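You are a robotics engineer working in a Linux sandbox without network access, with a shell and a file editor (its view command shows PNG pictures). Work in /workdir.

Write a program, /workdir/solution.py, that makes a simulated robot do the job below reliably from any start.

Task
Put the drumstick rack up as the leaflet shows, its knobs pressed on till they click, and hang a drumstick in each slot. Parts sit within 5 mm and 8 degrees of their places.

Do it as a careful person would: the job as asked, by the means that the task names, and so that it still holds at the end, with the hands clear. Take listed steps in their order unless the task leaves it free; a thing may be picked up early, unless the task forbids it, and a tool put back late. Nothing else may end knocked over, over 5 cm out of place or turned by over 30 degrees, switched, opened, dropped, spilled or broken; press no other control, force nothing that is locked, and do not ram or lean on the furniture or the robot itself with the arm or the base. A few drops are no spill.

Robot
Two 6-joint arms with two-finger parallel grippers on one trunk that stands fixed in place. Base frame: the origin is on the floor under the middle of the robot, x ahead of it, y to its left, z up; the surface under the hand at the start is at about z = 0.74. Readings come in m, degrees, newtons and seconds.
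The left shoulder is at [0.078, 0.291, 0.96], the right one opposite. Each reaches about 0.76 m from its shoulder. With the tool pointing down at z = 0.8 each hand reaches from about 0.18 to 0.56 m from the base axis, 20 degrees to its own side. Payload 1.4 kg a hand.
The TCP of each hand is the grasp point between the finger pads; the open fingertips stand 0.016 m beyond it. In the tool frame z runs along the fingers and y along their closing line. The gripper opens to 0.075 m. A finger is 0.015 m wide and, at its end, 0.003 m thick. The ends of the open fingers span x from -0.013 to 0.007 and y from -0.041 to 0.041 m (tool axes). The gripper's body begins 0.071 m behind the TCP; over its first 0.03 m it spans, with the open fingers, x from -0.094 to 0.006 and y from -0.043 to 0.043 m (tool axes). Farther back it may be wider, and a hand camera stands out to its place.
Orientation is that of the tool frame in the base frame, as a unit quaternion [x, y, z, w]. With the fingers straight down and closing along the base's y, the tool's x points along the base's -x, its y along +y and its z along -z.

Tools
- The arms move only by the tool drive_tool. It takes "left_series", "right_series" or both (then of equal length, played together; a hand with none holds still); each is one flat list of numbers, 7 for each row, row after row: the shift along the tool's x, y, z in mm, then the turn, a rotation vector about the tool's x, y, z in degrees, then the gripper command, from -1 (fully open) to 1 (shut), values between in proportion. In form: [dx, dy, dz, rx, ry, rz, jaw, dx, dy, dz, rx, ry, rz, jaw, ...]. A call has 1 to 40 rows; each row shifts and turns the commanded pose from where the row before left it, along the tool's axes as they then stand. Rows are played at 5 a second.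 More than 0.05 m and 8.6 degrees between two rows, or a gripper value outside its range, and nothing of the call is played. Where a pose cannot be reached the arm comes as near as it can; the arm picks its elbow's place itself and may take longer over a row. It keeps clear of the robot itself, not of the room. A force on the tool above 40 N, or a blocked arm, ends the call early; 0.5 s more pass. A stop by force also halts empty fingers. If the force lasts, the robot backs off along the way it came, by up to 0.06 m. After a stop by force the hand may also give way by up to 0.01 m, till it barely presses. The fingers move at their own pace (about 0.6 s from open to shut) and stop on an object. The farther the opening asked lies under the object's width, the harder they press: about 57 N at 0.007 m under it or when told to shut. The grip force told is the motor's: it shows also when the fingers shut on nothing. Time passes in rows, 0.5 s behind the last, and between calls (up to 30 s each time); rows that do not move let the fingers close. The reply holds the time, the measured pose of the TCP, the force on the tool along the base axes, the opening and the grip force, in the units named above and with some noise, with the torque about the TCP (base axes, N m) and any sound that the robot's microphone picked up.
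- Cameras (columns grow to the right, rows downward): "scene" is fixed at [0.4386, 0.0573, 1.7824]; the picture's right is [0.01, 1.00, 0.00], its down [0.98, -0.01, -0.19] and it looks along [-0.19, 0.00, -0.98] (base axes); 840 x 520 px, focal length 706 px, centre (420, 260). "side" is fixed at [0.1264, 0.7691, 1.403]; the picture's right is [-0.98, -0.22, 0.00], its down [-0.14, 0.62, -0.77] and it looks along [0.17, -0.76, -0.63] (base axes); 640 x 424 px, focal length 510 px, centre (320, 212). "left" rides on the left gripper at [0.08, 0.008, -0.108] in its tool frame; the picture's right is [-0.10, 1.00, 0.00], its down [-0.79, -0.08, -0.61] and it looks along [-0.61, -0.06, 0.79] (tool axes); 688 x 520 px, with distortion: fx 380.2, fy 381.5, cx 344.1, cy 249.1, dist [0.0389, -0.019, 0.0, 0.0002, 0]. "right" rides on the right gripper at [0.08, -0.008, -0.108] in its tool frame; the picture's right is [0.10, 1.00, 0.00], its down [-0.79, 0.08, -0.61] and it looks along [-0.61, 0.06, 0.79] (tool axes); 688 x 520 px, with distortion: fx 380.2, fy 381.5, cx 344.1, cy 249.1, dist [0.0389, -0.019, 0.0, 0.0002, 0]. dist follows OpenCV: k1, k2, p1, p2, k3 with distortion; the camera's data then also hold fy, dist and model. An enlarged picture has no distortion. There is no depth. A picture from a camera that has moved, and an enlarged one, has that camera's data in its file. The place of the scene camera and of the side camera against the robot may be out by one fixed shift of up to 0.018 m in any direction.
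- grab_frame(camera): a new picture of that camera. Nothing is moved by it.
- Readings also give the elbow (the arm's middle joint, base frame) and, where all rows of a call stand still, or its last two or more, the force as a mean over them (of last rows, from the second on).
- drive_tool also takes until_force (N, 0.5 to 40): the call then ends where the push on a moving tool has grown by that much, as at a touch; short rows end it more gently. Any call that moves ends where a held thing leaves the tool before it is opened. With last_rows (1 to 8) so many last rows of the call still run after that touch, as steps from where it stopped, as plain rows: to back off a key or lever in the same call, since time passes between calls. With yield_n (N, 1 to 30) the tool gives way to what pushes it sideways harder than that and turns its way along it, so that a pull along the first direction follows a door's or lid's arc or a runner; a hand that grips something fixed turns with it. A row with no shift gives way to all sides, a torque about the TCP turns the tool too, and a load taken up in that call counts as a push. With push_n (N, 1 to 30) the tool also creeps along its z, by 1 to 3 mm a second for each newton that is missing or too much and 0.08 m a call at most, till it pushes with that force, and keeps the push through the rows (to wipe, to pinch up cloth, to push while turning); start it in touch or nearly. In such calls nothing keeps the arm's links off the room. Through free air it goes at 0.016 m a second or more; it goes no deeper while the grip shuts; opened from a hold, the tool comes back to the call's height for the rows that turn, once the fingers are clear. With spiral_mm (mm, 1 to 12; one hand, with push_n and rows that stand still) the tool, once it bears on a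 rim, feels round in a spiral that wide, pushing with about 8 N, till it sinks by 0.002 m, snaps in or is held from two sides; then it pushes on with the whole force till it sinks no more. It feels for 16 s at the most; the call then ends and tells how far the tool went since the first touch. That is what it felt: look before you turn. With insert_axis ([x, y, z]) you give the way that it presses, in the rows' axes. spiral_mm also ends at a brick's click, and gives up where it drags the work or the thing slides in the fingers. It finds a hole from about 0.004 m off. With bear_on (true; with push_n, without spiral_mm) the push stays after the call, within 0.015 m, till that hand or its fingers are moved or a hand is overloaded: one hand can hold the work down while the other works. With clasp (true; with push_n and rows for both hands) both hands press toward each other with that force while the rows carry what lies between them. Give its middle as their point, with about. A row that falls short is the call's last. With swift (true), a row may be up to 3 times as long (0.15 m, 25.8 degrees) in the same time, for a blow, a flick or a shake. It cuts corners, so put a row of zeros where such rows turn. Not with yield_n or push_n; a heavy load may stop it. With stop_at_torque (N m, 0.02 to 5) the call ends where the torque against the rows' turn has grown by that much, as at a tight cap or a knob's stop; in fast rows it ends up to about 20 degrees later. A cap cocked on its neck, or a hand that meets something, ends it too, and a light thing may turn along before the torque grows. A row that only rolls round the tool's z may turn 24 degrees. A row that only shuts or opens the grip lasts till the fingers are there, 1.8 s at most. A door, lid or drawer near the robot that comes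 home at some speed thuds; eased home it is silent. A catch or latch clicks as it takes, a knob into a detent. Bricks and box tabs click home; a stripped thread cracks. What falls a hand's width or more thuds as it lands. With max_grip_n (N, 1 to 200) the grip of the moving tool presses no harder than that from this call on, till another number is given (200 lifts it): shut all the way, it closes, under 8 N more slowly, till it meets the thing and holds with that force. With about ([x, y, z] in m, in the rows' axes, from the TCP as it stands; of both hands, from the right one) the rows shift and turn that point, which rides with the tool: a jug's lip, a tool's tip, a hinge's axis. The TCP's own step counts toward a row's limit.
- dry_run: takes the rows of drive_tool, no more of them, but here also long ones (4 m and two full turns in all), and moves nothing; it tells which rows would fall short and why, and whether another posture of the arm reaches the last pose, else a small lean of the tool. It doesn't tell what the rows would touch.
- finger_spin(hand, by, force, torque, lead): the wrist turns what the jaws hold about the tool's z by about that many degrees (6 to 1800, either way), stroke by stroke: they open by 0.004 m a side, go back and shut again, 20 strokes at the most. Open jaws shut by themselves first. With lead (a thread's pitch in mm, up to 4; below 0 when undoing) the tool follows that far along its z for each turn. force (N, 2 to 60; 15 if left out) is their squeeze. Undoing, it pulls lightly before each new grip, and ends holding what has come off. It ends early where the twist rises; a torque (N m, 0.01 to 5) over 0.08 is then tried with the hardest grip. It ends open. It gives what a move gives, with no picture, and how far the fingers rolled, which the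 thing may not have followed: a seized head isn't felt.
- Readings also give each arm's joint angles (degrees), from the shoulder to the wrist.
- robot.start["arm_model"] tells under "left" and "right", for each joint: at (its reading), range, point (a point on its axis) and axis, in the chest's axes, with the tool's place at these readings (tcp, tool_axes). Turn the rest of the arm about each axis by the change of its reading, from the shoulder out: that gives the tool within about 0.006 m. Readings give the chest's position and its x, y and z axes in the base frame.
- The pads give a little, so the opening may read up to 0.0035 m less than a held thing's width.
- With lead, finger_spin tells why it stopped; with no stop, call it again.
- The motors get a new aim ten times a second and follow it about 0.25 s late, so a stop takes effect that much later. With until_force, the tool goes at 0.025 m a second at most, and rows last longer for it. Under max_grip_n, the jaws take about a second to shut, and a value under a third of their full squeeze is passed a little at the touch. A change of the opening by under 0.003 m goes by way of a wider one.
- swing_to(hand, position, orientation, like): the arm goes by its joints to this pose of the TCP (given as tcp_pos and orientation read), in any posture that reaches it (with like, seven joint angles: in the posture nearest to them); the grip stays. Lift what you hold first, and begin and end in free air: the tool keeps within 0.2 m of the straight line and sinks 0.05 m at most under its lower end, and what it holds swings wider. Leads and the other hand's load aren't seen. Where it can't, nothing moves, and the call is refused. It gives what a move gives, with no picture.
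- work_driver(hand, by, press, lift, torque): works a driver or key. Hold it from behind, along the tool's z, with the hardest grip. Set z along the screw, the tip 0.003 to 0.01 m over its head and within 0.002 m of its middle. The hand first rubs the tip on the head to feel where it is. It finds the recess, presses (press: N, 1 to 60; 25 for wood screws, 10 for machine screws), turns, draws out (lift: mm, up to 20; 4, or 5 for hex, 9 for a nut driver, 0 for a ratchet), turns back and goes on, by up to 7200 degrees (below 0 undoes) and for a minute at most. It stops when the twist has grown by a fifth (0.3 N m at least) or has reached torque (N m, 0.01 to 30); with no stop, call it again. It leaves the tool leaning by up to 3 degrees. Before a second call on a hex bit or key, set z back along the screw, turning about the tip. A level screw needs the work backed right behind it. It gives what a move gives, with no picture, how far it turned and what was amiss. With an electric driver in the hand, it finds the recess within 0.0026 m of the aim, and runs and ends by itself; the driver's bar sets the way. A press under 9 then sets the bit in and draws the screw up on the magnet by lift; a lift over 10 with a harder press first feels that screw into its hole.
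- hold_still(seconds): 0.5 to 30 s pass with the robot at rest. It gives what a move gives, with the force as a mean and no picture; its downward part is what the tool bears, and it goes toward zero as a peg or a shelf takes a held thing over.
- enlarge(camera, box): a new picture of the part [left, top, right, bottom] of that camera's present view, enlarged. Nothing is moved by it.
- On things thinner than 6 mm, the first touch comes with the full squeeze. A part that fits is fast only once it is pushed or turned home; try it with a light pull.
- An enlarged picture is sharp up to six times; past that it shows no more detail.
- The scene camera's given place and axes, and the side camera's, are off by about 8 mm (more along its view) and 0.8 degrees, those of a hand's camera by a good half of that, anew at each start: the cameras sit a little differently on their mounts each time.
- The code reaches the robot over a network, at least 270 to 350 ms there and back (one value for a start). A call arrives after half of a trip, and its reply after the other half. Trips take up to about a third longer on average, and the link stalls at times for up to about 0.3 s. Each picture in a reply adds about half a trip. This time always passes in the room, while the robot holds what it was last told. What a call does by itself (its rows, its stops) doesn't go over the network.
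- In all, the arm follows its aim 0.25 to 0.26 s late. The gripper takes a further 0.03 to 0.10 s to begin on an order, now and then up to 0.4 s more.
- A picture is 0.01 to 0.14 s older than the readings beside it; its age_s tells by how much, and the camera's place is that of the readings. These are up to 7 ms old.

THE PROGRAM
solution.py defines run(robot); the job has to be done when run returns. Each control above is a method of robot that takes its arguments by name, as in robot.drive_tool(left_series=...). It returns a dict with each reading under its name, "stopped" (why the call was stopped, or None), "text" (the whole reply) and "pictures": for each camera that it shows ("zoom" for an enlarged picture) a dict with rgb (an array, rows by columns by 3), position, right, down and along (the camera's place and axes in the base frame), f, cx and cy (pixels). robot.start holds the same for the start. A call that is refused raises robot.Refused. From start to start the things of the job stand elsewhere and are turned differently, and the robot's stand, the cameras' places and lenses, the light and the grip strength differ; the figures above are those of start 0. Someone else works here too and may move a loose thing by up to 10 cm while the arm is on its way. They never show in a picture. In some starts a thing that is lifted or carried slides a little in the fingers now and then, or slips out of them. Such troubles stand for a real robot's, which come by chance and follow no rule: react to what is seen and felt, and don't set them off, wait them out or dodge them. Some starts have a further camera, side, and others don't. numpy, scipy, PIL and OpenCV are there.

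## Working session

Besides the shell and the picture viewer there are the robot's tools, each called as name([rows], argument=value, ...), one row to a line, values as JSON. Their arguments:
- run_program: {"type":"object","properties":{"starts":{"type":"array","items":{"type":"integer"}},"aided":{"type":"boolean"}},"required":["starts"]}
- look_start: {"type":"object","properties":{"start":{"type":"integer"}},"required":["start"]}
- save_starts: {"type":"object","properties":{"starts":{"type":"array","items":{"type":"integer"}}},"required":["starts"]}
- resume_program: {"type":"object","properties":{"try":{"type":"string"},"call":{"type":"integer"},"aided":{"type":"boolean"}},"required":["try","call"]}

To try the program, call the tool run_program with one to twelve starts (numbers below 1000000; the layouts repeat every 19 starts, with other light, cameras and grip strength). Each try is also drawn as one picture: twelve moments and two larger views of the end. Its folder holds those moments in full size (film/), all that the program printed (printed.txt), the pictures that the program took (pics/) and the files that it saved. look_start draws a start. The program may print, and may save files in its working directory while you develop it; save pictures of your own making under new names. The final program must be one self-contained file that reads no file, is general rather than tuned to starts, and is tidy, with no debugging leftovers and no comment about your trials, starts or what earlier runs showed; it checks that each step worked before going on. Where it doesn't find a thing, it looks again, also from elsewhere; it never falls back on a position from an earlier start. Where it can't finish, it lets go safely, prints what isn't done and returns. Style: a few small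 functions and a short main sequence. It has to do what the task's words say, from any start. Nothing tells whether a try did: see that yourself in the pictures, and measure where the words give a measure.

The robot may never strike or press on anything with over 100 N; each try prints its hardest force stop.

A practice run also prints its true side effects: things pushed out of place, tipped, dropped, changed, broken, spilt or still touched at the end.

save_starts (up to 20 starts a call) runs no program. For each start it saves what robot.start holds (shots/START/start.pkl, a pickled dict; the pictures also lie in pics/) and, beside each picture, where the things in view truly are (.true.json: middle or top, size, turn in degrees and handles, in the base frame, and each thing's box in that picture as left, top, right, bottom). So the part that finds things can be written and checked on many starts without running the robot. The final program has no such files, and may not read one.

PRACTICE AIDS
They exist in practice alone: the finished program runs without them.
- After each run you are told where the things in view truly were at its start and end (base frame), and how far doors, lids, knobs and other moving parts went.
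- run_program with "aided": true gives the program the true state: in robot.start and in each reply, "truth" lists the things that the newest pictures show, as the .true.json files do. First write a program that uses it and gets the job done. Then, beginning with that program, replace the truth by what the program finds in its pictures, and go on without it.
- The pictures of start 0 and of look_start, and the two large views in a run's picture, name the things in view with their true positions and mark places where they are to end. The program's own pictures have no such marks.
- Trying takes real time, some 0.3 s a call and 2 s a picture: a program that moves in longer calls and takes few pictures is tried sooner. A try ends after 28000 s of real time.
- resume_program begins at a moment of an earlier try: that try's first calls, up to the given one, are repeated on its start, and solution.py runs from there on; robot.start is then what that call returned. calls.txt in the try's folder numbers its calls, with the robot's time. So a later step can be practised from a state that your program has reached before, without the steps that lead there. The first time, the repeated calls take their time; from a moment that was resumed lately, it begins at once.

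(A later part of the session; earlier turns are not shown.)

```bash
cd /workdir; ls; wc -l src/* dev/* tmp/main2.py; cat src/10_geom.py src/20_shapes.py
```

```text
__pycache__
build.sh
dev
pics
runs
shots
solution.py
src
start0
tmp
  129 src/10_geom.py
  144 src/20_shapes.py
  295 src/30_vision.py
   86 src/40_arm.py
  215 src/50_cell.py
   99 src/60_find.py
  106 src/70_handle.py
   12 dev/ideal.py
   33 dev/kin.py
   51 dev/load.py
   84 dev/mock.py
   10 dev/off.py
   83 dev/rec.py
   49 dev/shapefit.py
   44 tmp/main2.py
 1440 total
"""Put up the drumstick rack: posts, slotted bar, knobs, then a drumstick in each slot.

The arms' readings are only roughly true, so every step is guided by the cameras: outline
models of the parts are fitted to the edges in the pictures, and each fit also refines a model
of the arms' errors. Lengths are in mm and angles in degrees; a twist is [shift, turn].
"""
import copy
import functools
import itertools

import cv2
import numpy as np
from scipy.spatial import cKDTree
from scipy.spatial.transform import Rotation

X, Y, Z = np.eye(3)
inv, norm = np.linalg.inv, np.linalg.norm


# ---------------------------------------------------------------- geometry

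def unit(v):
    return v / (norm(v, axis=-1, keepdims=True) + 1e-12)


def shift(v):
    pose = np.eye(4)
    pose[:3, 3] = v
    return pose


def turn(v):
    pose = np.eye(4)
    pose[:3, :3] = cv2.Rodrigues(np.radians(np.array(v, float)))[0]
    return pose


def frame(origin, z, y):
    """The pose at origin with this z axis, its y axis as near to y as can be."""
    pose, x = shift(origin), unit(np.cross(y, z))
    pose[:3, :3] = np.c_[x, np.cross(unit(z), x), unit(z)]
    return pose


def apply(pose, points):
    return np.asarray(points) @ pose[:3, :3].T + pose[:3, 3]


def nudged(pose, twist):
    """The pose shifted, and turned about its own origin, along the base axes."""
    out = turn(twist[3:]) @ pose
    out[:3, 3] = pose[:3, 3] + twist[:3]
    return out


def twist_between(start, end):
    spin = Rotation.from_matrix(end[:3, :3] @ start[:3, :3].T).as_rotvec(degrees=True)
    return np.r_[end[:3, 3] - start[:3, 3], spin]


def angle(a, b):
    return np.degrees(np.arccos(np.clip(unit(a) @ unit(b), -1, 1)))


def heading(v):
    return np.degrees(np.arctan2(v[1], v[0]))


def twist_slopes(axes, origin):
    """Shifts along the axes and turns about them at origin, as twists about the base's origin."""
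    return np.block([[axes, np.radians(np.cross(origin, axes.T).T)], [0 * axes, axes]])


def tool_pose(position, yaw=0, pitch=0, roll=0):
    """Fingers straight down, then raised by pitch toward the heading yaw."""
    return shift(position) @ turn(Z * yaw) @ turn(Y * (180 - pitch)) @ turn(Z * roll)


# ---------------------------------------------------------------- kinematics

SIDE = {"left": -1, "right": 1}
JOINT_LOW = np.array([-148, -88, 22, -88, 15, -118])
JOINT_HIGH = np.array([173, 118, 175, 88, 165, 118])
LINK_MASSES = (0, 1.3, 1.0, 0.5, 0.4, 0.7)
LINK_CENTRES = ((0, 0, 0), (0, 0, 130), (120, 0, 55), (60, 0, 30), (0, 0, 0), (75, 0, 0))


def link_poses(hand, q):
    """Turret, upper arm, forearm, wrist, hand, flange and tool."""
    s = SIDE[hand]
    steps = [shift([60, -300 * s, 960]) @ turn(Z * s * q[0]), shift(X * 20) @ turn(Y * q[1]),
             shift(Z * 264) @ turn(Y * (q[2] - 90)), shift([245, 0, 60]) @ turn(Y * q[3]),
             shift(X * 74) @ turn(Z * s * (90 - q[4])), turn(X * s * q[5]),
             shift([166.3, 0, -44]) @ turn(Y * 90)]
    return list(itertools.accumulate(steps, np.matmul))


def joints_for(hand, tool):
    """Joint angles for a tool pose; beyond the arm's reach they leave the joints' range."""
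    s = SIDE[hand]
    wrist = apply(tool, [-44, 0, -166.3]) - [60, -300 * s, 960]
    local = turn(-Z * heading(wrist)) @ tool
    dip, swing = np.arctan2(-local[2, 2], local[0, 2]), np.arcsin(np.clip(local[1, 2], -1, 1))
    rest = turn(-Z * np.degrees(swing)) @ turn(-Y * np.degrees(dip)) @ local
    out, up = norm(wrist[:2]) - 20 - 74 * np.cos(dip), wrist[2] + 74 * np.sin(dip)
    upper, fore, crank = 264, np.hypot(245, 60), np.arctan2(60, 245)
    bend = np.arccos(np.clip((out ** 2 + up ** 2 - upper ** 2 - fore ** 2) / (2 * upper * fore), -1, 1))
    lean = np.arctan2(out, up) - np.arctan2(fore * np.sin(bend), upper + fore * np.cos(bend))
    q = [lean, bend + crank, dip - lean - bend - crank + np.pi / 2, np.pi / 2 - s * swing,
         s * np.arctan2(rest[2, 1], rest[1, 1])]
    return np.r_[s * heading(wrist), np.degrees(q)]


def joint_room(q):
    return min((q - JOINT_LOW).min(), (JOINT_HIGH - q).min())


def joint_axes(hand, links):
    s = SIDE[hand]
    return np.array([link[:3, :3] @ axis for link, axis in zip(links, (s * Z, Y, Y, Y, -s * Z, s * X))])


def gravity_torques(hand, q):
    links = link_poses(hand, q)[:6]
    centres = np.array([apply(link, centre) for link, centre in zip(links, LINK_CENTRES)])
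    levers = centres - np.array(links)[:, None, :3, 3]
    return -9.81e-3 * np.triu(np.cross(joint_axes(hand, links)[:, None], levers)[..., 2]) @ LINK_MASSES


# ---------------------------------------------------------------- shapes

class Solid:
    """A closed surface over a stack of counter-clockwise rings; slack is its outline's doubt."""

    def __init__(self, rings, colour, slack=0.3, hides=True):
        self.a = np.array(rings, float)
        self.b = np.roll(self.a, -1, axis=1)
        self.colour, self.slack, self.hides = colour, slack, hides
        self.quads = np.stack([self.a[:-1], self.b[:-1], self.b[1:], self.a[1:]], axis=2)
        self.normals = np.cross(self.b[1:] - self.a[:-1], self.a[1:] - self.b[:-1])

    def cloud(self):
        """Points on the rings and caps, for judging clearances; sparse on the robot's bulky parts."""
        gap = 4 if self.colour else 18
        lines = [*zip(self.a.reshape(-1, 3), self.b.reshape(-1, 3))]
        if self.hides:
            lines += [(corner, cap.mean(0)) for cap in self.a[[0, -1]] for corner in cap]
        points = np.vstack([np.linspace(a, b, int(norm(b - a) / gap) + 2) for a, b in lines])
        return points[np.unique((points / gap).round(), axis=0, return_index=True)[1]]

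    def facing(self, eye):
        """Which faces an eye sees: the lower cap, each band of quads, the upper cap."""
        sides = ((eye - self.a[:-1]) * self.normals).sum(-1) > 0
        return np.vstack([eye[2] < self.a[0, :, 2], sides, eye[2] > self.a[-1, :, 2]]).astype(int)

    def outline(self, eye):
        """The silhouette's segments, running counter-clockwise as the eye sees them."""
        front = self.facing(eye)
        sense = np.r_[np.diff(front, axis=0).ravel(), (np.roll(front, 1, axis=1) - front)[1:-1].ravel()]
        segments = np.stack([np.vstack([*self.a, *self.a[:-1]]), np.vstack([*self.b, *self.a[1:]])], axis=1)
        return np.concatenate([segments[sense > 0], segments[sense < 0, ::-1]])


def refined(rows, step=14):
    """The rows of a profile with more put between, at most step apart in the first column."""
    rows = np.array(rows, float)
    parts = [np.linspace(a, b, int((b[0] - a[0]) // step) + 1, endpoint=False) for a, b in zip(rows, rows[1:])]
    return np.vstack(parts + [rows[-1:]])


def lathe(profile, colour, centre=(0, 0), sides=28, **options):
    """A turned solid from rows (z, radius) or (z, radius along x, radius along y)."""
    t = np.linspace(0, 2 * np.pi, sides, endpoint=False)
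    return Solid([np.c_[centre[0] + row[1] * np.cos(t), centre[1] + row[-1] * np.sin(t), row[0] + 0 * t]
                  for row in refined(profile)], colour, **options)


def prism(corners, low, high, colour, **options):
    return Solid([[(x, y, z) for x, y in corners] for z in (low, high)], colour, **options)


def block(rows, colour=None, **options):
    """A solid from rectangular sections (z, x from, x to, y from, y to)."""
    return Solid([[(a, c, z), (b, c, z), (b, d, z), (a, d, z)] for z, a, b, c, d in refined(rows)],
                 colour, **options)


def rounded_rectangle(half_x, half_y, radius):
    corners = enumerate([(1, 1), (-1, 1), (-1, -1), (1, -1)])
    return [(sx * (half_x - radius) + radius * np.cos(t), sy * (half_y - radius) + radius * np.sin(t))
            for k, (sx, sy) in corners for t in np.linspace(k, k + 1, 5) * np.pi / 2]


BOARD_TOP = 754
POST_Y = (-150, 150)
SLOT_Y = (-106, -53, 0, 53, 106)
SOCKET_FLOOR, SOCKET_TOP = 4, 34
POST_SHOULDER, POST_LENGTH = 140, 160
BAR_THICK, KNOB_HEIGHT = 9, 20


def bar_corners():
    notch = [(-23.8, 13), (-16.7, 8.95), (9, 8.95), (9, -8.95), (-16.7, -8.95), (-23.8, -13)]
    slots = [(x, y + slot) for slot in SLOT_Y[::-1] for x, y in notch]
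    return [(-23.8, -167.7), (23.8, -167.7), (23.8, 167.7), (-23.8, 167.7)] + slots


# The board's origin is on its top, a drumstick's in its knuckle, other parts' on their underside.
SHAPES = {
    "board": [prism(rounded_rectangle(149.6, 439.4, 1), -14, -1.8, "yellow", slack=1.0, hides=False)],
    "tray": [prism(rounded_rectangle(140.2, 115.2, 14.5), 12.7, 12.8, "steel", slack=1.5, hides=False)],
    "pan": [prism(rounded_rectangle(60, 172.2, 12), 14.9, 15, "steel", slack=1.0, hides=False)]
    + [lathe([(3.6, 11.7), (SOCKET_TOP, 11.7)], "steel", (0, y)) for y in POST_Y]
    + [lathe([(32.5, 6.2), (32.6, 6.2)], "bore", (0, y), hides=False) for y in POST_Y],
    "post": [lathe([(0, 5), (1, 6), (POST_SHOULDER, 6), (POST_SHOULDER, 4), (157.5, 4), (POST_LENGTH, 2.5)],
                   "steel")],
    "bar": [prism(bar_corners(), 0, BAR_THICK, "red")],
    "knob": [lathe([(0, 11), (16, 11), (KNOB_HEIGHT, 7)], "black")],
    "drumstick": [lathe([(-116.7, 3.3, 4), (-115.5, 7.9, 9.5), (-112.5, 12, 14.5), (-107.5, 15, 18),
                         (-94.5, 18.4, 22.2), (-80.5, 19, 22.8), (-59, 15.8, 19), (-36, 8.8, 10.5),
                         (-24.5, 5.7, 6.8), (-18.5, 5.3, 6.3), (-8, 5.5, 6.5), (-6.5, 7.5, 7.5), (-4, 12, 12),
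                         (4, 11.8, 11.8), (7.5, 9.3, 9.3), (9, 7, 7), (9.5, 5, 5)], "skin", slack=0.5)],
    "pedestal": [block([(775, -100, 170, y, y + 145), (840, -100, 170, y, y + 145)]) for y in range(-435, 435, 145)],
    "upper arm": [block([(-35, -36, 36, -45, 45), (300, -36, 36, -45, 45)])],
    "forearm": [block([(25, a, a + 70, -42, 42), (95, a, a + 70, -42, 42)]) for a in range(0, 280, 70)],
    "wrist": [block([(-32, -32, 40, -38, 38), (30, -32, 106, -38, 38), (92, 0, 106, -32, 32)])],
    "palm": [block([(-87, -94, 7, -43, 43), (-63, -94, 7, -43, 43)]),
             lathe([(-200, 31), (-87, 31)], None, (-44, 0), sides=10),
             block([(-124, -15, 75, -15, 15), (-114, -15, 75, -15, 15)]),
             block([(-133, 73, 103, -21, 21), (-103, 73, 103, -21, 21)])],
}
FINGER = [(-64, -93, 7.5, 2.5, 23.6), (-54.2, -93, 7.5, 2.5, 24), (-44, -66.5, 7.3, 2.5, 20.15),
          (-31, -48.5, 7.1, 2.4, 14.9), (-11.6, -30.5, 6.9, 0.9, 7.05), (15, -7, 6.5, 0, 2.6), (16, -4, 4.7, 0, 1.6)]


class Body:
    """Something placed relative to a parent: a part, a piece of the robot or a camera."""

    def __init__(self, kind, state=np.eye(4), parent=None):
        self.kind, self.state, self.parent, self.solids = kind, state, parent, SHAPES.get(kind, [])

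    @property
    def pose(self):
        return self.parent.pose @ self.state if self.parent else self.state

    def step(self, start, twist):
        self.state = nudged(start, twist)

    def slopes(self):
        return twist_slopes(self.parent.pose[:3, :3] if self.parent else np.eye(3), self.point())

    def point(self, x=0, y=0, z=0):
        return apply(self.pose, [x, y, z])

    @property
    def axis(self):
        return self.pose[:3, 2]

    def middle(self):
        return self.cloud().mean(0)

    def cloud(self):
        return apply(self.pose, np.vstack([solid.cloud for solid in self.solids]))


@functools.cache
def gripper_solids(opening):
    half = opening / 2
    return [block([(z, a, b, half + c, half + d) for z, a, b, c, d in FINGER], "black"),
            block([(z, a, b, -half - d, -half - c) for z, a, b, c, d in FINGER], "black"), *SHAPES["palm"]]
```

```bash
cd /workdir; cat src/30_vision.py src/40_arm.py
```

```text
# ---------------------------------------------------------------- pictures

def ramp(value, low, high):
    return np.clip((value - low) / (high - low), 0, 1)


def likeness(rgb, colour):
    """From 0 to 1, how much these pixels look like the named material."""
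    r, g, b = np.moveaxis(rgb, -1, 0)
    total = r + g + b + 15
    red, yellow = (r - g) / total, (g - b) / total
    if colour == "yellow":
        return ramp(yellow, 0.12, 0.19) * ramp(red, 0.25, 0.18)
    if colour == "red":
        return ramp(red - yellow, 0.10, 0.20)
    if colour == "skin":
        return ramp(red + yellow, 0.06, 0.10) * ramp(yellow, 0.19, 0.15) * ramp(red - yellow, 0.25, 0.18) * ramp(total, 110, 170)
    if colour == "black":
        return ramp(total, 330, 240) * ramp(np.abs(r - b), 45, 25)
    return ramp(yellow, 0.24, 0.14) * ramp(red, 0.14, 0.08)


def sample(image, pixels):
    """Interpolated values at an array of pixel places."""
    places = np.float32(pixels).reshape(len(pixels), -1, 2)
    values = cv2.remap(image, places, None, cv2.INTER_LINEAR, borderMode=cv2.BORDER_REPLICATE)
    return values.reshape(pixels.shape[:-1] + image.shape[2:])


def told_pose(picture):
    return frame(np.array(picture["position"]) * 1000, np.array(picture["along"]), np.array(picture["down"]))


class View:
    """An undistorted picture with its camera and the depths that are expected in it."""

    def __init__(self, picture, camera):
        self.camera, self.f = camera, picture["f"]
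        self.centre = np.array([picture["cx"], picture["cy"]]) - 0.5
        rgb = np.ascontiguousarray(picture["rgb"])
        self.size = np.array(rgb.shape[1::-1])
        if "dist" in picture:
            lens, ideal = (np.array([[self.f, 0, self.centre[0]], [0, fy, self.centre[1]], [0, 0, 1]])
                           for fy in (picture["fy"], self.f))
            maps = cv2.initUndistortRectifyMap(lens, np.array(picture["dist"], float), None, ideal,
                                               rgb.shape[1::-1], cv2.CV_32FC1)
            rgb = cv2.remap(rgb, *maps, cv2.INTER_CUBIC, borderMode=cv2.BORDER_REPLICATE)
        self.rgb = cv2.GaussianBlur(np.float32(rgb), (0, 0), 0.7)
        self.depths = self.backdrop = np.full(rgb.shape[:2], 1e5, np.float32)

    def project(self, points):
        local = apply(inv(self.camera.pose), points)
        return self.centre + self.f * local[..., :2] / np.maximum(local[..., 2:], 1), local[..., 2]

    def rays(self, pixels):
        flat = (np.asarray(pixels) - self.centre) / self.f
        return np.concatenate([flat, np.ones_like(flat[..., :1])], -1) @ self.camera.pose[:3, :3].T

    def on_plane(self, pixels, height):
        eye, rays = self.camera.point(), self.rays(pixels)
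        return eye + rays * (height - eye[2]) / np.minimum(rays[..., 2:], -1e-3)

    def holds(self, pixels, border=5):
        return ((pixels > border) & (pixels < self.size - 1 - border)).all(-1)

    def shade(self, bodies):
        """Draws a rough depth picture of the bodies, from far to near."""
        faces = []
        for body in bodies:
            eye = apply(inv(body.pose), self.camera.point())
            for solid in (s for s in body.solids if s.hides):
                front = solid.facing(eye) > 0
                for group in (solid.quads[front[1:-1]], solid.a[[0, -1]][front[[0, -1], 0]]):
                    pixels, depth = self.project(apply(body.pose, group))
                    ahead = (depth > 25).all(1) & ((pixels.max(1) > 0) & (pixels.min(1) < self.size)).all(1)
                    faces += zip(depth[ahead].mean(1), np.int32(pixels[ahead].round()))
        image = np.full_like(self.backdrop, 1e5)
        for depth, corners in sorted(faces, key=lambda face: -face[0]):
            cv2.fillPoly(image, [corners], float(depth))
        self.depths = np.minimum(image, self.backdrop)

    def frozen(self, screens):
        """A copy that keeps the camera, and what stands in its way, as they are now."""
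        view = copy.copy(self)
        view.shade(screens)
        view.backdrop, view.camera = cv2.erode(view.depths, np.ones((7, 7))), Body("camera", self.camera.pose)
        return view

    def contour(self, body, solid, step=5):
        """A solid's visible silhouette: points in space and in the picture, outward normals, depths."""
        ends = apply(body.pose, solid.outline(apply(inv(body.pose), self.camera.point())))
        far = np.maximum(norm(ends - self.camera.point(), axis=2).mean(1), 50)
        across = norm(np.cross(ends[:, 1] - ends[:, 0], unit(ends.mean(1) - self.camera.point())), axis=1)
        run = np.r_[0, np.cumsum(across * self.f / far + 1e-6)]
        step = max(step, run[-1] / 600)
        place = np.interp(np.arange(step / 2, run[-1], step), run, np.arange(len(run)))
        start, end = ends[place.astype(int)].transpose(1, 0, 2)
        points = start + (end - start) * (place % 1)[:, None]
        pixels, depth = self.project(points)
        normals = unit(self.project(points + 0.1 * unit(end - start))[0] - pixels)[:, ::-1] * [-1, 1]
        column, row = np.int32(np.clip(pixels + 3 * normals + 0.5, 0, self.size - 1)).T
        keep = self.holds(pixels) & (depth > 25) & (self.depths[row, column] > depth - 8)
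        return points[keep], pixels[keep], normals[keep], depth[keep]

    def nearest_edges(self, pixels, normals, colour, reach):
        """How far along each normal the best edge of that material lies, and how clear it is."""
        steps = np.arange(-int(2 * reach) - 4, int(2 * reach) + 5)
        line = pixels[:, None] + steps[:, None] * normals[:, None]
        sideways = 1.5 * normals[:, None, ::-1] * [1, -1]
        profile = sum(sample(self.rgb, line + k * sideways) for k in (-1, 0, 1)) / 3
        change = (profile[:, 2:] - profile[:, :-2])[:, 1:-1]
        grey = change.mean(-1)
        strength = np.sqrt(grey ** 2 + 2 * ((change - grey[..., None]) ** 2).sum(-1))
        like = likeness(profile, colour)
        clear = strength / (strength + 20) * like[:, :-4] * (1 - 0.6 * like[:, 4:]) * (strength > 4)
        if colour in ("black", "bore"):
            clear *= grey > 0
        before, here, after = strength[:, :-2], strength[:, 1:-1], strength[:, 2:]
        clear, steps = clear[:, 1:-1] * (here >= before) * (here > after), steps[3:-3]
        best = np.arange(len(pixels)), np.argmax(clear * np.exp(-0.5 * (steps / reach) ** 2), axis=1)
        fine = 0.5 * (after - before)[best] / np.maximum((2 * here - before - after)[best], 1e-3)
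        return steps[best[1]] + np.clip(fine, -0.5, 0.5), clear[best]


def match_outline(view, body, doubt):
    """Compares a body's visible outline with the edges, as far out as its twist's doubt says.

    Gives the information on that twist, the pull on it, and which outline points lie on edges.
    """
    information, pull, hits = np.zeros((6, 6)), np.zeros(6), []
    for solid in (s for s in body.solids if s.colour):
        points, pixels, normals, depth = view.contour(body, solid)
        if not len(points):
            continue
        local = np.c_[normals * view.f, -((pixels - view.centre) * normals).sum(1)] / depth[:, None]
        gradients = local @ view.camera.pose[:3, :3].T
        rows = np.c_[gradients, np.radians(np.cross(points, gradients))]
        reach = np.sqrt(np.clip((rows @ doubt * rows).sum(1).mean(), 1.5 ** 2, 30 ** 2))
        offsets, clear = view.nearest_edges(pixels, normals, solid.colour, reach)
        sigma = np.hypot(0.5, solid.slack * view.f / depth)
        found = (clear > 0.08) & (np.abs(offsets) < 2 * reach - 2.4 + 1.5 * sigma)
        trust = clear * ramp(found.mean(), 0.1, 0.5) / (1 + offsets ** 2 / (sigma ** 2 + reach ** 2 / 3)) ** 2
        weights = trust / sigma ** 2 / (1 + trust.sum() / 12)
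        information += rows.T @ (rows * weights[:, None])
        pull += rows.T @ (weights * offsets)
        hits.extend(found)
    return information, pull, hits


class Belief:
    """A joint Gaussian estimate of the states of some bodies, refined by pictures."""

    def __init__(self):
        self.part, self.covariance, self.play, self.hits = {}, np.zeros((0, 0)), np.zeros(0), {}

    def track(self, body, doubt, play=0):
        """Begins anew with a body: doubt is its spread now, play its shift between two looks."""
        if body not in self.part:
            self.part[body] = slice(len(self.play), len(self.play) + len(doubt))
            self.covariance, self.play = (np.pad(a, (0, len(doubt))) for a in (self.covariance, self.play))
        self.play[self.part[body]] = play
        self.fade(self.part[body], 0, doubt)

    def fade(self, part, keep, doubt):
        """Keeps a share of what is known of a part of the state; the rest reverts to the doubt."""
        self.covariance[part] *= keep
        self.covariance[:, part] *= keep
        self.covariance[part, part] += (1 - keep ** 2) * np.diag(np.square(doubt))

    def slopes(self, body):
        rows = self.slopes(body.parent) if body.parent else np.zeros((6, len(self.play)))
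        if body in self.part:
            rows[:, self.part[body]] = body.slopes()
        return rows

    def update(self, measure, rounds):
        """An iterated Kalman update; each round says how much of the doubt and the play to search.

        Play that the measures do not call for is taken out again.
        """
        starts = {body: body.state for body in self.part}
        moved, slack, strain = np.zeros((3, len(self.play)))
        for doubt, play in rounds:
            information, pull = measure(doubt ** 2 * self.covariance + np.diag(play * self.play) ** 2)
            for _ in range(2):
                slack = (slack * strain) ** 2 * (doubt < 0.4) + ((play + 0.03) * self.play) ** 2
                prior = self.covariance + np.diag(slack)
                gain = inv(np.eye(len(moved)) + information @ prior)
                strain = gain @ (pull + information @ moved)
            moved = prior @ strain
            for body, part in self.part.items():
                body.step(starts[body], moved[part])
        self.covariance = (prior @ gain + gain.T @ prior) / 2

    def fit(self, views, bodies):
        """Moves all that is tracked till the bodies' outlines match the views' edges."""
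        def measure(doubt):
            slopes = {body: self.slopes(body) for body in bodies + [view.camera for view in views]}
            information, pull = np.zeros_like(doubt), np.zeros(len(doubt))
            for view, body in itertools.product(views, bodies):
                relative = slopes[body] - slopes[view.camera]
                known, drawn, self.hits[view, body] = match_outline(view, body, relative @ doubt @ relative.T)
                information, pull = information + relative.T @ known @ relative, pull + relative.T @ drawn
            return information, pull

        self.hits = {}
        self.update(measure, ((1.3, 0), (0.8, 0), (0.5, 0), (0.3, 1), (0.15, 0.7), (0.07, 0.35), (0, 0), (0, 0)))

    def match(self, *bodies):
        """The share of the bodies' outline on edges in the last fit; low if little of it showed."""
        hits = [hit for (_, seen), found in self.hits.items() if seen in bodies for hit in found]
        return float(sum(hits) / (len(hits) + 3))

    def aim(self, view, bodies):
        """Brings a poorly known camera near enough for a fit; tells whether that was needed."""
        slopes = inv(twist_slopes(np.eye(3), view.camera.point())) @ (self.slopes(view.camera) - self.slopes(bodies[0]))
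        doubt = slopes @ self.covariance @ slopes.T
        if np.trace(doubt[3:, 3:]) < 0.8:
            return False
        twist, weighted = search_camera(view, bodies, doubt), slopes.T / np.square([8, 8, 8, 1.5, 1.5, 1.5])
        self.update(lambda _: (weighted @ slopes, weighted @ twist), [(0, 0)])
        return True


def search_camera(view, bodies, doubt):
    """The camera's twist with which the colours beside the bodies' outlines suit best."""
    random, mean = np.random.default_rng(0), np.zeros(6)
    for gap in (14, 11, 8, 6, 4, 3):
        twists = random.multivariate_normal(mean, doubt, 1500, check_valid="ignore")
        axes = Rotation.from_rotvec(twists[:, 3:], degrees=True).as_matrix() @ view.camera.pose[:3, :3]
        score = np.zeros(len(twists))
        for body in bodies:
            colour = body.solids[0].colour
            points, _, normals, _ = view.contour(body, body.solids[0], 12)
            if len(points):
                like = -likeness(view.rgb, "yellow") if colour == "steel" else likeness(view.rgb, colour)
                like = cv2.GaussianBlur(like, (0, 0), 0.6 * gap)
                local = (points - view.camera.point() - twists[:, None, :3]) @ axes
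                pixels = view.centre + view.f * local[..., :2] / local[..., 2:]
                score += (sample(like, pixels - gap * normals) - sample(like, pixels + gap * normals)).sum(1)
        best = twists[np.argsort(score)[-40:]]
        mean, doubt = best[-10:].mean(0), 1.2 * np.cov(best.T) + 0.05 * doubt
    return mean


def edge_field(image):
    """Edge directions as doubled angles, weighted by a saturating edge strength."""
    dx, dy = (cv2.Sobel(image, cv2.CV_32F, k, 1 - k).reshape(*image.shape[:2], -1) for k in (1, 0))
    power = (dx * dx + dy * dy).mean(-1, keepdims=True)
    return np.dstack([(dx * dx - dy * dy).mean(-1), (2 * dx * dy).mean(-1)]) / (power + 30 ** 2)


def stencil(body, scale):
    """What edge_field and the colour map show around a body seen from above, as a kernel."""
    half = int(norm(body.cloud()[:, :2], axis=1).max() / scale) + 6
    mask = np.zeros((8 * half + 4,) * 2, np.uint8)
    for faces in (body.solids[0].quads.reshape(-1, 4, 3), body.solids[0].a[:1]):
        for face in np.int32(4 * (apply(body.pose, faces)[..., :2] / scale + half) + 2):
            cv2.fillPoly(mask, [face], 255)
    mask = cv2.GaussianBlur(cv2.resize(np.float32(mask), None, fx=0.25, fy=0.25, interpolation=cv2.INTER_AREA),
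                            (0, 0), 0.6)
    edges = edge_field(mask / 15)
    inside = mask / 255
    around = cv2.dilate(inside, np.ones((7, 7))) - inside
    return np.dstack([edges / norm(edges, axis=2).sum(), 0.5 * inside / inside.sum() - 0.25 * around / around.sum()])


def plan_view(view, grid, colour):
    """Edges and the material's likeness on a level grid of points, and where these are in view."""
    pixels, depth = view.project(grid)
    seen = view.holds(pixels) & (depth > 30) & (sample(cv2.erode(view.depths, np.ones((5, 5))), pixels) > depth + 10)
    blur = 0.4 * norm(grid[0, 1] - grid[0, 0]) * view.f / max(np.median(depth), 200)
    flat = sample(cv2.GaussianBlur(view.rgb, (0, 0), blur), pixels)
    return np.dstack([edge_field(flat), likeness(flat, colour) - 0.4, seen]) * seen[..., None]


def spot(views, kind, rest, yaws, area, taken):
    """Likely poses, best first, of a thing that rests as given, in the area and off taken points."""
    scale, middle = np.clip(np.ptp(Body(kind).cloud()) / 80, 2.5, 6), Z * Body(kind, rest).middle()
    xs, ys = (np.arange(low, high, scale) for low, high in zip(*area))
    grid = np.dstack([*np.meshgrid(xs, ys), np.zeros((len(ys), len(xs)))]) + middle
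    free = cKDTree(taken[:, :2]).query(grid[..., :2], distance_upper_bound=7)[0] > 7
    total = sum(plan_view(view, grid, SHAPES[kind][0].colour) for view in views)
    field = np.float32(total[..., :3] / (total[..., 3:] + 0.2) * free[..., None])
    best, best_yaw = np.full(free.shape, -1, np.float32), np.zeros(free.shape)
    for yaw in yaws:
        kernel = stencil(Body(kind, turn(Z * yaw) @ rest), scale)
        score = sum(cv2.filter2D(field[..., k], -1, kernel[..., k], borderType=cv2.BORDER_CONSTANT) for k in range(3))
        best_yaw[score > best] = yaw
        best = np.maximum(best, score)
    peaks = map(tuple, np.argwhere((best == cv2.dilate(best, np.ones((15, 15)))) & (best > 0.25)))
    return [shift(grid[peak] - middle) @ turn(Z * best_yaw[peak]) @ rest
            for peak in sorted(peaks, key=lambda peak: -best[peak])]


# ---------------------------------------------------------------- arms

class Setback(Exception):
    """A step did not go as planned."""


# An arm's errors: joint offsets, joint give per N m, base twist, tool twist, joint backlash.
BACKLASH = [0.06, 0.06, 0.06, 0.15, 0.15, 0.15]
ARM_DOUBT = ([0.8, 0.8, 0.8, 3, 3, 3] + [0, 0.08, 0.12, 0.4, 0.6, 0] + [9, 4, 4, 0.4, 0.6, 0.3]
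             + [0.6, 0.6, 0.6, 0.3, 0.3, 0.3] + BACKLASH)
ARM_USUAL = np.r_[np.zeros(6), 0, 0.05, 0.1, 0.5, 0.8, 0, np.zeros(18)]
FULL_OPENING = 75


class Arm(Body):
    """As a body an arm is its gripper; its state is the errors between readings and truth."""

    def __init__(self, hand, start):
        super().__init__("gripper", ARM_USUAL)
        self.hand, self.jaw, self.load = hand, FULL_OPENING, None
        self.links = [Body(kind) for kind in ("upper arm", "forearm", "wrist")]
        self.read(start)
        self.told_mount = inv(self.reading) @ told_pose(start["pictures"][hand])
        self.camera, self.grip = Body(hand, self.told_mount, self), Body("grip", parent=self)

    def read(self, reply):
        reading = shift(np.array(reply[self.hand + "_tcp_pos"]) * 1000)
        reading[:3, :3] = Rotation.from_quat(reply[self.hand + "_orientation"]).as_matrix()
        self.opening = reply[self.hand + "_opening"] * 1000
        self.force = np.array(reply.get(self.hand + "_mean force", reply[self.hand + "_wrist_force"]))
        self.solids = gripper_solids(round(self.opening))
        self.stand(reading)

    def stand(self, reading):
        self.reading, self.q = reading, joints_for(self.hand, reading)
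        self.step(self.state, 0)

    def step(self, start, change):
        self.state = start + change
        shoulder = shift([60, -300 * SIDE[self.hand], 920])
        self.base, self.tip = nudged(shoulder, self.state[12:18]) @ inv(shoulder), nudged(np.eye(4), self.state[18:24])
        self.chain = self.true_links(self.q)
        for link, pose in zip(self.links, self.chain[1:]):
            link.state = pose

    @property
    def pose(self):
        return self.chain[-1]

    def joint_errors(self, q):
        return self.state[:6] + self.state[6:12] * gravity_torques(self.hand, q) + self.state[24:]

    def true_links(self, q):
        *links, tool = (self.base @ link for link in link_poses(self.hand, q + self.joint_errors(q)))
        return links + [tool @ self.tip]

    def joints(self, tool):
        """The joint readings at which the tool truly has this pose; None if out of reach."""
        true = joints_for(self.hand, inv(self.base) @ tool @ inv(self.tip))
        if joint_room(true - self.state[:6]) < -3:
            return None
        q = true - self.joint_errors(true - self.state[:6])
        return q if joint_room(q) > 0 else None

    def looking(self, target, distance, yaw, pitch, roll=0):
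        """The tool's pose with the target in the part of the picture that the fingers leave free."""
        return tool_pose(target, yaw, pitch, roll) @ shift(distance * unit(0.4 * X - Z) - self.camera.state[:3, 3])

    def slopes(self):
        axes = joint_axes(self.hand, self.chain)
        joints = np.c_[np.radians(np.cross(np.array(self.chain)[:6, :3, 3], axes)), axes].T
        return np.c_[joints, joints * gravity_torques(self.hand, self.q),
                     twist_slopes(np.eye(3), self.chain[0][:3, 3] - 40 * Z),
                     twist_slopes(self.pose[:3, :3], self.point()), joints]

    def rows(self, readings, pace):
        """Rows of drive_tool that lead through these readings; pace 1 is the fastest."""
        rows = []
        for start, end in itertools.pairwise([self.reading, *readings]):
            twist = twist_between(start, end)
            count = int(max(norm(twist[:3]) / 45, norm(twist[3:]) / 8) / pace) + 1
            poses = [nudged(start, twist * k / count) for k in range(count + 1)]
            rows += [twist_between(np.eye(4), inv(a) @ b) for a, b in itertools.pairwise(poses)]
        return rows
```

```bash
cd /workdir; cat src/50_cell.py src/60_find.py
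```

```text
# ---------------------------------------------------------------- the robot and what it knows

class Cell:
    """The robot, with its estimate of its arms and of the things that it has found."""

    def __init__(self, robot):
        self.robot, self.belief, self.things, self.fixtures = robot, Belief(), [], []
        self.left, self.right = self.arms = [Arm(hand, robot.start) for hand in SIDE]
        self.scene = Body("scene", told_pose(robot.start["pictures"]["scene"]))
        self.wide = {camera: View(robot.start["pictures"][camera.kind], camera)
                     for camera in (self.scene, self.left.camera, self.right.camera)}
        self.level = Body("level", shift(Z * BOARD_TOP))
        self.belief.track(self.level, [0, 0, 8, 0, 0, 0])
        self.belief.track(self.scene, [12, 12, 15, 0.8, 0.8, 0.8])
        for arm in self.arms:
            self.belief.track(arm, ARM_DOUBT, np.r_[np.zeros(24), BACKLASH] * 3)
            for scale in (1.5, 1):
                self.wide[arm.camera].shade([arm])
                align([self.wide[arm.camera]], [arm], scale * np.array([4, 4, 4, 0.2, 0.2, 0.2]), arm.camera)

    def all(self, kind):
        return [thing for thing in self.things if thing.kind == kind]

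    def loose(self, kind):
        return [thing for thing in self.all(kind) if thing.parent is self.level]

    @property
    def board(self):
        return self.all("board")[0]

    @property
    def pan(self):
        return self.all("pan")[0]

    def other(self, arm):
        return self.right if arm is self.left else self.left

    @property
    def limbs(self):
        return [Body("pedestal"), *self.arms, *self.left.links, *self.right.links]

    def put(self, thing, parent, doubt, play=0, pose=None):
        """Notes that a thing now goes with that parent."""
        pose = thing.pose if pose is None else pose
        thing.parent, thing.state = parent, inv(parent.pose) @ pose
        self.belief.track(thing, doubt, play)

    def picture(self, camera, points=None):
        """A new view from a camera, enlarged about the points if they are given."""
        if points is None:
            picture = self.robot.grab_frame(camera=camera.kind)["pictures"][camera.kind]
        else:
            full, pixels = self.wide[camera].size, self.wide[camera].project(points)[0]
            size = full * np.clip(((np.ptp(pixels, axis=0) + 50) / full).max(), 0.2, 0.95)
            corner = np.clip((pixels.min(0) + pixels.max(0) - size) / 2, 0, full - size)
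            box = np.int32([*corner, *(corner + size)]).tolist()
            picture = self.robot.enlarge(camera=camera.kind, box=box)["pictures"]["zoom"]
        if camera.parent:
            camera.parent.stand(told_pose(picture) @ inv(camera.parent.told_mount))
        return View(picture, camera)

    def study(self, *views):
        """Refines the estimate of everything by these fresh views."""
        for view in views:
            view.shade(self.limbs + self.things)
            if view.camera.parent and self.belief.aim(view, [t for t in self.things if t.kind in LANDMARKS]):
                view.shade(self.limbs + self.things)
        self.belief.fit(views, self.things)

    def drive(self, arm, rows, **options):
        """Plays the rows; a stop that was not asked for, or the load's loss, is a setback."""
        before = arm.q
        for first in range(0, len(rows), 40):
            series = [round(float(v), 3) for row in rows[first:first + 40]
                      for v in (*row, 1 - 2 * arm.jaw / FULL_OPENING)]
            reply = self.robot.drive_tool(**{arm.hand + "_series": series}, **options)
            if reply["stopped"]:
                break
        for each in self.arms:
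            each.read(reply)
        keep, end = np.exp(-norm(arm.q - before) / 40), self.belief.part[arm].stop
        self.belief.fade(slice(end - 6, end), keep, BACKLASH)
        arm.step(np.r_[arm.state[:24], keep * arm.state[24:]], 0)
        if arm.load and arm.opening < 3:
            raise Setback(f"the {arm.load.kind} slipped out of the fingers")
        if reply["stopped"] and not {"until_force", "push_n"} & set(options):
            raise Setback(reply["stopped"])
        return reply


# ---------------------------------------------------------------- moving

STILL = [np.zeros(6)]
LEVERS = np.array([8, 8, 7, 4.5, 4, 4])
SAFE_GAP = 15


def box_gap(points, low, high):
    beyond = np.maximum(low - points, points - high)
    return norm(np.maximum(beyond, 0), axis=1) + np.minimum(beyond.max(1), 0)


def segment_gap(points, start, end):
    share = np.clip((points - start) @ (end - start) / norm(end - start) ** 2, 0, 1)
    return norm(points - start - share[:, None] * (end - start), axis=1)


def cloud_tree(bodies):
    return cKDTree(np.vstack([np.zeros(3)] + [body.cloud() for body in bodies]))


class Room:
    """Judges how clear an arm would be of the things, the leaflet, the table and the robot."""

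    def __init__(self, cell, arm, ignore=(), alone=False):
        other = cell.other(arm)
        self.arm, self.to_board = arm, inv(cell.board.pose)
        self.things = cloud_tree(t for t in cell.things + cell.fixtures if t not in (cell.board, arm.load, *ignore))
        self.other = cloud_tree([] if alone else [other, *other.links])
        self.link_clouds = [Body(link.kind).cloud() for link in arm.links[1:]]
        self.carry(arm.opening, arm.load and apply(inv(arm.pose), arm.load.cloud()))

    def carry(self, opening, load=None):
        clouds = [solid.cloud for solid in gripper_solids(round(opening))]
        self.fine, self.palm = np.vstack(clouds[:2] + ([] if load is None else [load])), np.vstack(clouds[2:])
        return self

    def gap(self, q):
        if q is None:
            return -np.inf
        turret, _, forearm, wrist, _, _, tool = self.arm.true_links(q)
        hand = apply(tool, np.vstack([self.fine, self.palm]))
        points = np.vstack([hand, *map(apply, (forearm, wrist), self.link_clouds)])
        x, _, z = (local := apply(self.to_board, points)).T
        gaps = np.min([self.things.query(points, distance_upper_bound=40)[0],
                       box_gap(local, (-150, -440, -99), (150, 440, 0)), z + 14,
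                       0.866 * (150 - x) + 0.5 * (z + 8), 300 - x, 670 - z, 740 - np.abs(points[:, 1]),
                       box_gap(points, (-100, -440, 0), (172, 440, 845))], axis=0)
        return min(gaps[:len(self.fine)].min(), gaps[len(self.fine):].min() - 3,
                   self.other.query(points[::2], distance_upper_bound=70)[0].min() - 25,
                   segment_gap(hand, turret[:3, 3], forearm[:3, 3]).min() - 60,
                   segment_gap(hand, turret[:3, 3], turret[:3, 3] - 130 * Z).min() - 65, hand[:, 0].min() - 40)

    def gap_at(self, tool):
        return self.gap(self.arm.joints(tool))


def joint_steps(start, end, step):
    return np.linspace(start, end, int(norm((end - start) * LEVERS) / step) + 2)[1:]


def route(room, start, goal):
    """Joint postures from start to goal with clear ways between, by growing a tree from each."""
    random, margin = np.random.default_rng(0), min(SAFE_GAP, room.gap(start) - 2, room.gap(goal) - 2)

    def clear(a, b):
        return all(room.gap(q) > min(SAFE_GAP, margin + 0.1 * norm((q - [start, goal]) * LEVERS, axis=1).min() - 1)
                   for q in random.permutation(joint_steps(a, b, 14)))

    def shortened(path):
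        onward = next(k for k in range(len(path) - 1, 0, -1) if k == 1 or clear(path[0], path[k]))
        return path[:1] + (shortened(path[onward:]) if onward < len(path) - 1 else path[-1:])

    trees, via = ([[start]], [[goal]]), (start + goal) / 2
    for attempt in range(600):
        if room.gap(via) > margin:
            paths = [min(tree, key=lambda path: norm((path[-1] - via) * LEVERS)) for tree in trees]
            reached = [clear(path[-1], via) for path in paths]
            if all(reached):
                return shortened(paths[0] + [via] + paths[1][::-1])
            for tree, path in itertools.compress(zip(trees, paths), reached):
                tree.append(path + [via])
        via = start + random.random() * (goal - start) + random.normal([0, -12, -4, 0, 0, 0], min(5 + attempt / 4, 30))
        via = np.clip(via, JOINT_LOW + 3, JOINT_HIGH - 3)
    raise Setback("no clear way for the arm")


def travel(cell, arm, tool):
    """Takes the tool to a pose on a way that is clear; the other arm makes room if it must."""
    room, goal = Room(cell, arm), arm.joints(tool)
    if goal is None:
        raise Setback("a pose is out of reach")
    if room.gap(goal) < min(SAFE_GAP, Room(cell, arm, alone=True).gap(goal)):
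        travel(cell, cell.other(arm), parked(cell.other(arm)))
        room = Room(cell, arm)
    steps = [q for a, b in itertools.pairwise(route(room, arm.q, goal)) for q in joint_steps(a, b, 22 if arm.load else 30)]
    cell.drive(arm, arm.rows([link_poses(arm.hand, q)[-1] for q in steps], 1) + STILL)


def glide(cell, arm, tool, pace=0.3, wait=1, **options):
    """Moves the tool straight to a pose nearby."""
    q = arm.joints(tool)
    reading = arm.reading @ inv(arm.pose) @ tool if q is None else link_poses(arm.hand, q)[-1]
    return cell.drive(arm, arm.rows([reading], pace) + STILL * wait, **options)


def settle(cell, arm, tool, points=((0, 0, 0),), within=0.8):
    """Glides to a pose till these points of the tool are where they should be."""
    for _ in range(5):
        if norm(apply(arm.pose, points) - apply(tool, points), axis=1).max() < within:
            break
        glide(cell, arm, tool, wait=2)


def set_jaw(cell, arm, opening, **options):
    if opening != arm.jaw or options:
        arm.jaw = opening
        cell.drive(arm, STILL * 2, **options)


def parked(arm):
    """A pose aside, from which the hand's camera overlooks its end of the board."""
    return tool_pose([280, -430 * SIDE[arm.hand], 1030], 35 * SIDE[arm.hand], 18)


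# ---------------------------------------------------------------- finding things

COUNTS = {"board": 1, "pan": 1, "tray": 1, "bar": 1, "post": 2, "knob": 2, "drumstick": 5}
LANDMARKS = ("board", "pan", "tray", "bar")
ALL_ROUND = range(0, 360, 10)
# For each kind: the ways it can rest on the board, each with the headings to try.
RESTS = {
    "board": [(np.eye(4), range(-21, 22, 3))],
    "pan": [(np.eye(4), range(-40, 41, 4))],
    "tray": [(np.eye(4), range(-40, 41, 5))],
    "bar": [(shift(Z * 6), range(0, 360, 4))],
    "post": [(frame(Z * 12, X, Y) @ shift(-Z * 80), range(0, 360, 5))],
    "knob": [(np.eye(4), [0]), (frame(Z * 11, X, Y) @ shift(-Z * 10), range(0, 360, 20)),
             (frame(Z * KNOB_HEIGHT, -Z, Y), [0])],
    "drumstick": [(frame(Z * 21, X - 0.07 * Z, Y) @ shift(Z * 54), range(0, 360, 8))],
}
LYING_DOUBT = {**dict.fromkeys(LANDMARKS, (8, 8, 0.2, 0.03, 0.03, 3)), "bar": (6, 6, 6, 2, 4, 3),
               "post": (6, 6, 7, 3, 3, 3), "knob": (5, 5, 2, 2, 2, 10), "drumstick": (6, 6, 4, 4, 4, 5)}
LYING_PLAY = (2.5, 2.5, 0, 0, 0, 1.5)
# Where a hand looks, to its side of the board's middle; from how far; its yaw, pitch and roll.
VIEWPOINTS = ((200, 430, 5, 12, 0), (60, 330, 45, 35, 10), (220, 300, -35, 3, 0), (100, 270, 10, 25, 45))


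def align(views, bodies, doubt, mover=None):
    """Fits by moving only the mover, or else the first body; tells how well the bodies match."""
    belief = Belief()
    belief.track(mover or bodies[0], doubt)
    belief.fit(views, bodies)
    return belief.match(*bodies)


def candidates(cell, views, kind, margin):
    """Likely poses of a loose thing, up to margin beside the board, each with a handicap."""
    corners = np.array([(0, -800), (760, 800)]) if kind == "board" or not cell.all("board") else cell.board.cloud()[:, :2]
    area, taken = (corners.min(0) - margin, corners.max(0) + margin), cloud_tree(cell.things * (kind == "post")).data
    for rank, (rest, yaws) in enumerate(RESTS[kind]):
        for pose in spot(views, kind, cell.level.pose @ rest, yaws, area, taken)[:COUNTS[kind] + 3]:
            yield pose, 0.07 * (rank > 0)
            if kind == "post":
                yield pose @ frame(Z * POST_LENGTH, -Z, Y), 0


def search(cell, views, kinds, margin=10):
    """Decides anew where the loose things of these kinds lie, by what matches in all the views."""
    for view in views:
        align([view], cell.things, (4, 4, 4, 0.5, 0.5, 0.5), view.camera)
    for kind in kinds:
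        known = cell.loose(kind)
        cell.things = [thing for thing in cell.things if thing not in known]
        for view in views:
            view.shade(cell.things)
        found = [(align(views, [thing], np.zeros(6)) + 0.1, thing) for thing in known]
        for pose, handicap in candidates(cell, views, kind, margin):
            thing = Body(kind, pose)
            found.append((align(views, [thing], LYING_DOUBT[kind]) - handicap, thing))
        log(kind, [(round(m, 2), *t.point().round().astype(int).tolist()) for m, t in sorted(found, key=lambda entry: -entry[0])][:3*COUNTS[kind]+3])
        for match, thing in sorted(found, key=lambda entry: -entry[0]):
            apart = all(norm(thing.middle() - other.middle()) > 15 for other in cell.all(kind))
            if match > (0.6 if kind in LANDMARKS else 0.45) and apart and len(cell.all(kind)) < COUNTS[kind]:
                cell.things.append(thing)
                if thing not in known:
                    cell.put(thing, cell.level, LYING_DOUBT[kind], LYING_PLAY if kind != "board" else 0)


def overview(cell, number):
    """Frozen views of the board from one of the pairs of viewpoints."""
    aside, distance, yaw, pitch, roll = VIEWPOINTS[number]
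    views = []
    for arm in cell.arms:
        s = SIDE[arm.hand]
        tool = arm.looking(cell.board.point(20, -s * aside), distance, s * yaw, pitch, s * roll)
        if Room(cell, arm, alone=True).gap_at(tool) > 2 * SAFE_GAP:
            travel(cell, arm, tool)
            views.append(snapshot(cell, arm.camera))
    return views


def snapshot(cell, camera, points=None):
    view = cell.picture(camera, points)
    cell.study(view)
    return view.frozen(cell.limbs)


def survey(cell):
    """Finds the things, and learns the arms' errors by looking at them in several postures."""
    for arm in cell.arms:
        glide(cell, arm, parked(arm), pace=0.7)
    view = cell.picture(cell.scene)
    search(cell, [view.frozen(cell.limbs)], LANDMARKS)
    if not cell.things:
        raise Setback("the work place is not in view")
    cell.study(view)
    views = [view.frozen(cell.limbs)] + [snapshot(cell, arm.camera) for arm in cell.arms]
    search(cell, views, LANDMARKS)
    search(cell, views + overview(cell, 0), COUNTS)
    for number in range(1, len(VIEWPOINTS)):
        overview(cell, number)
```

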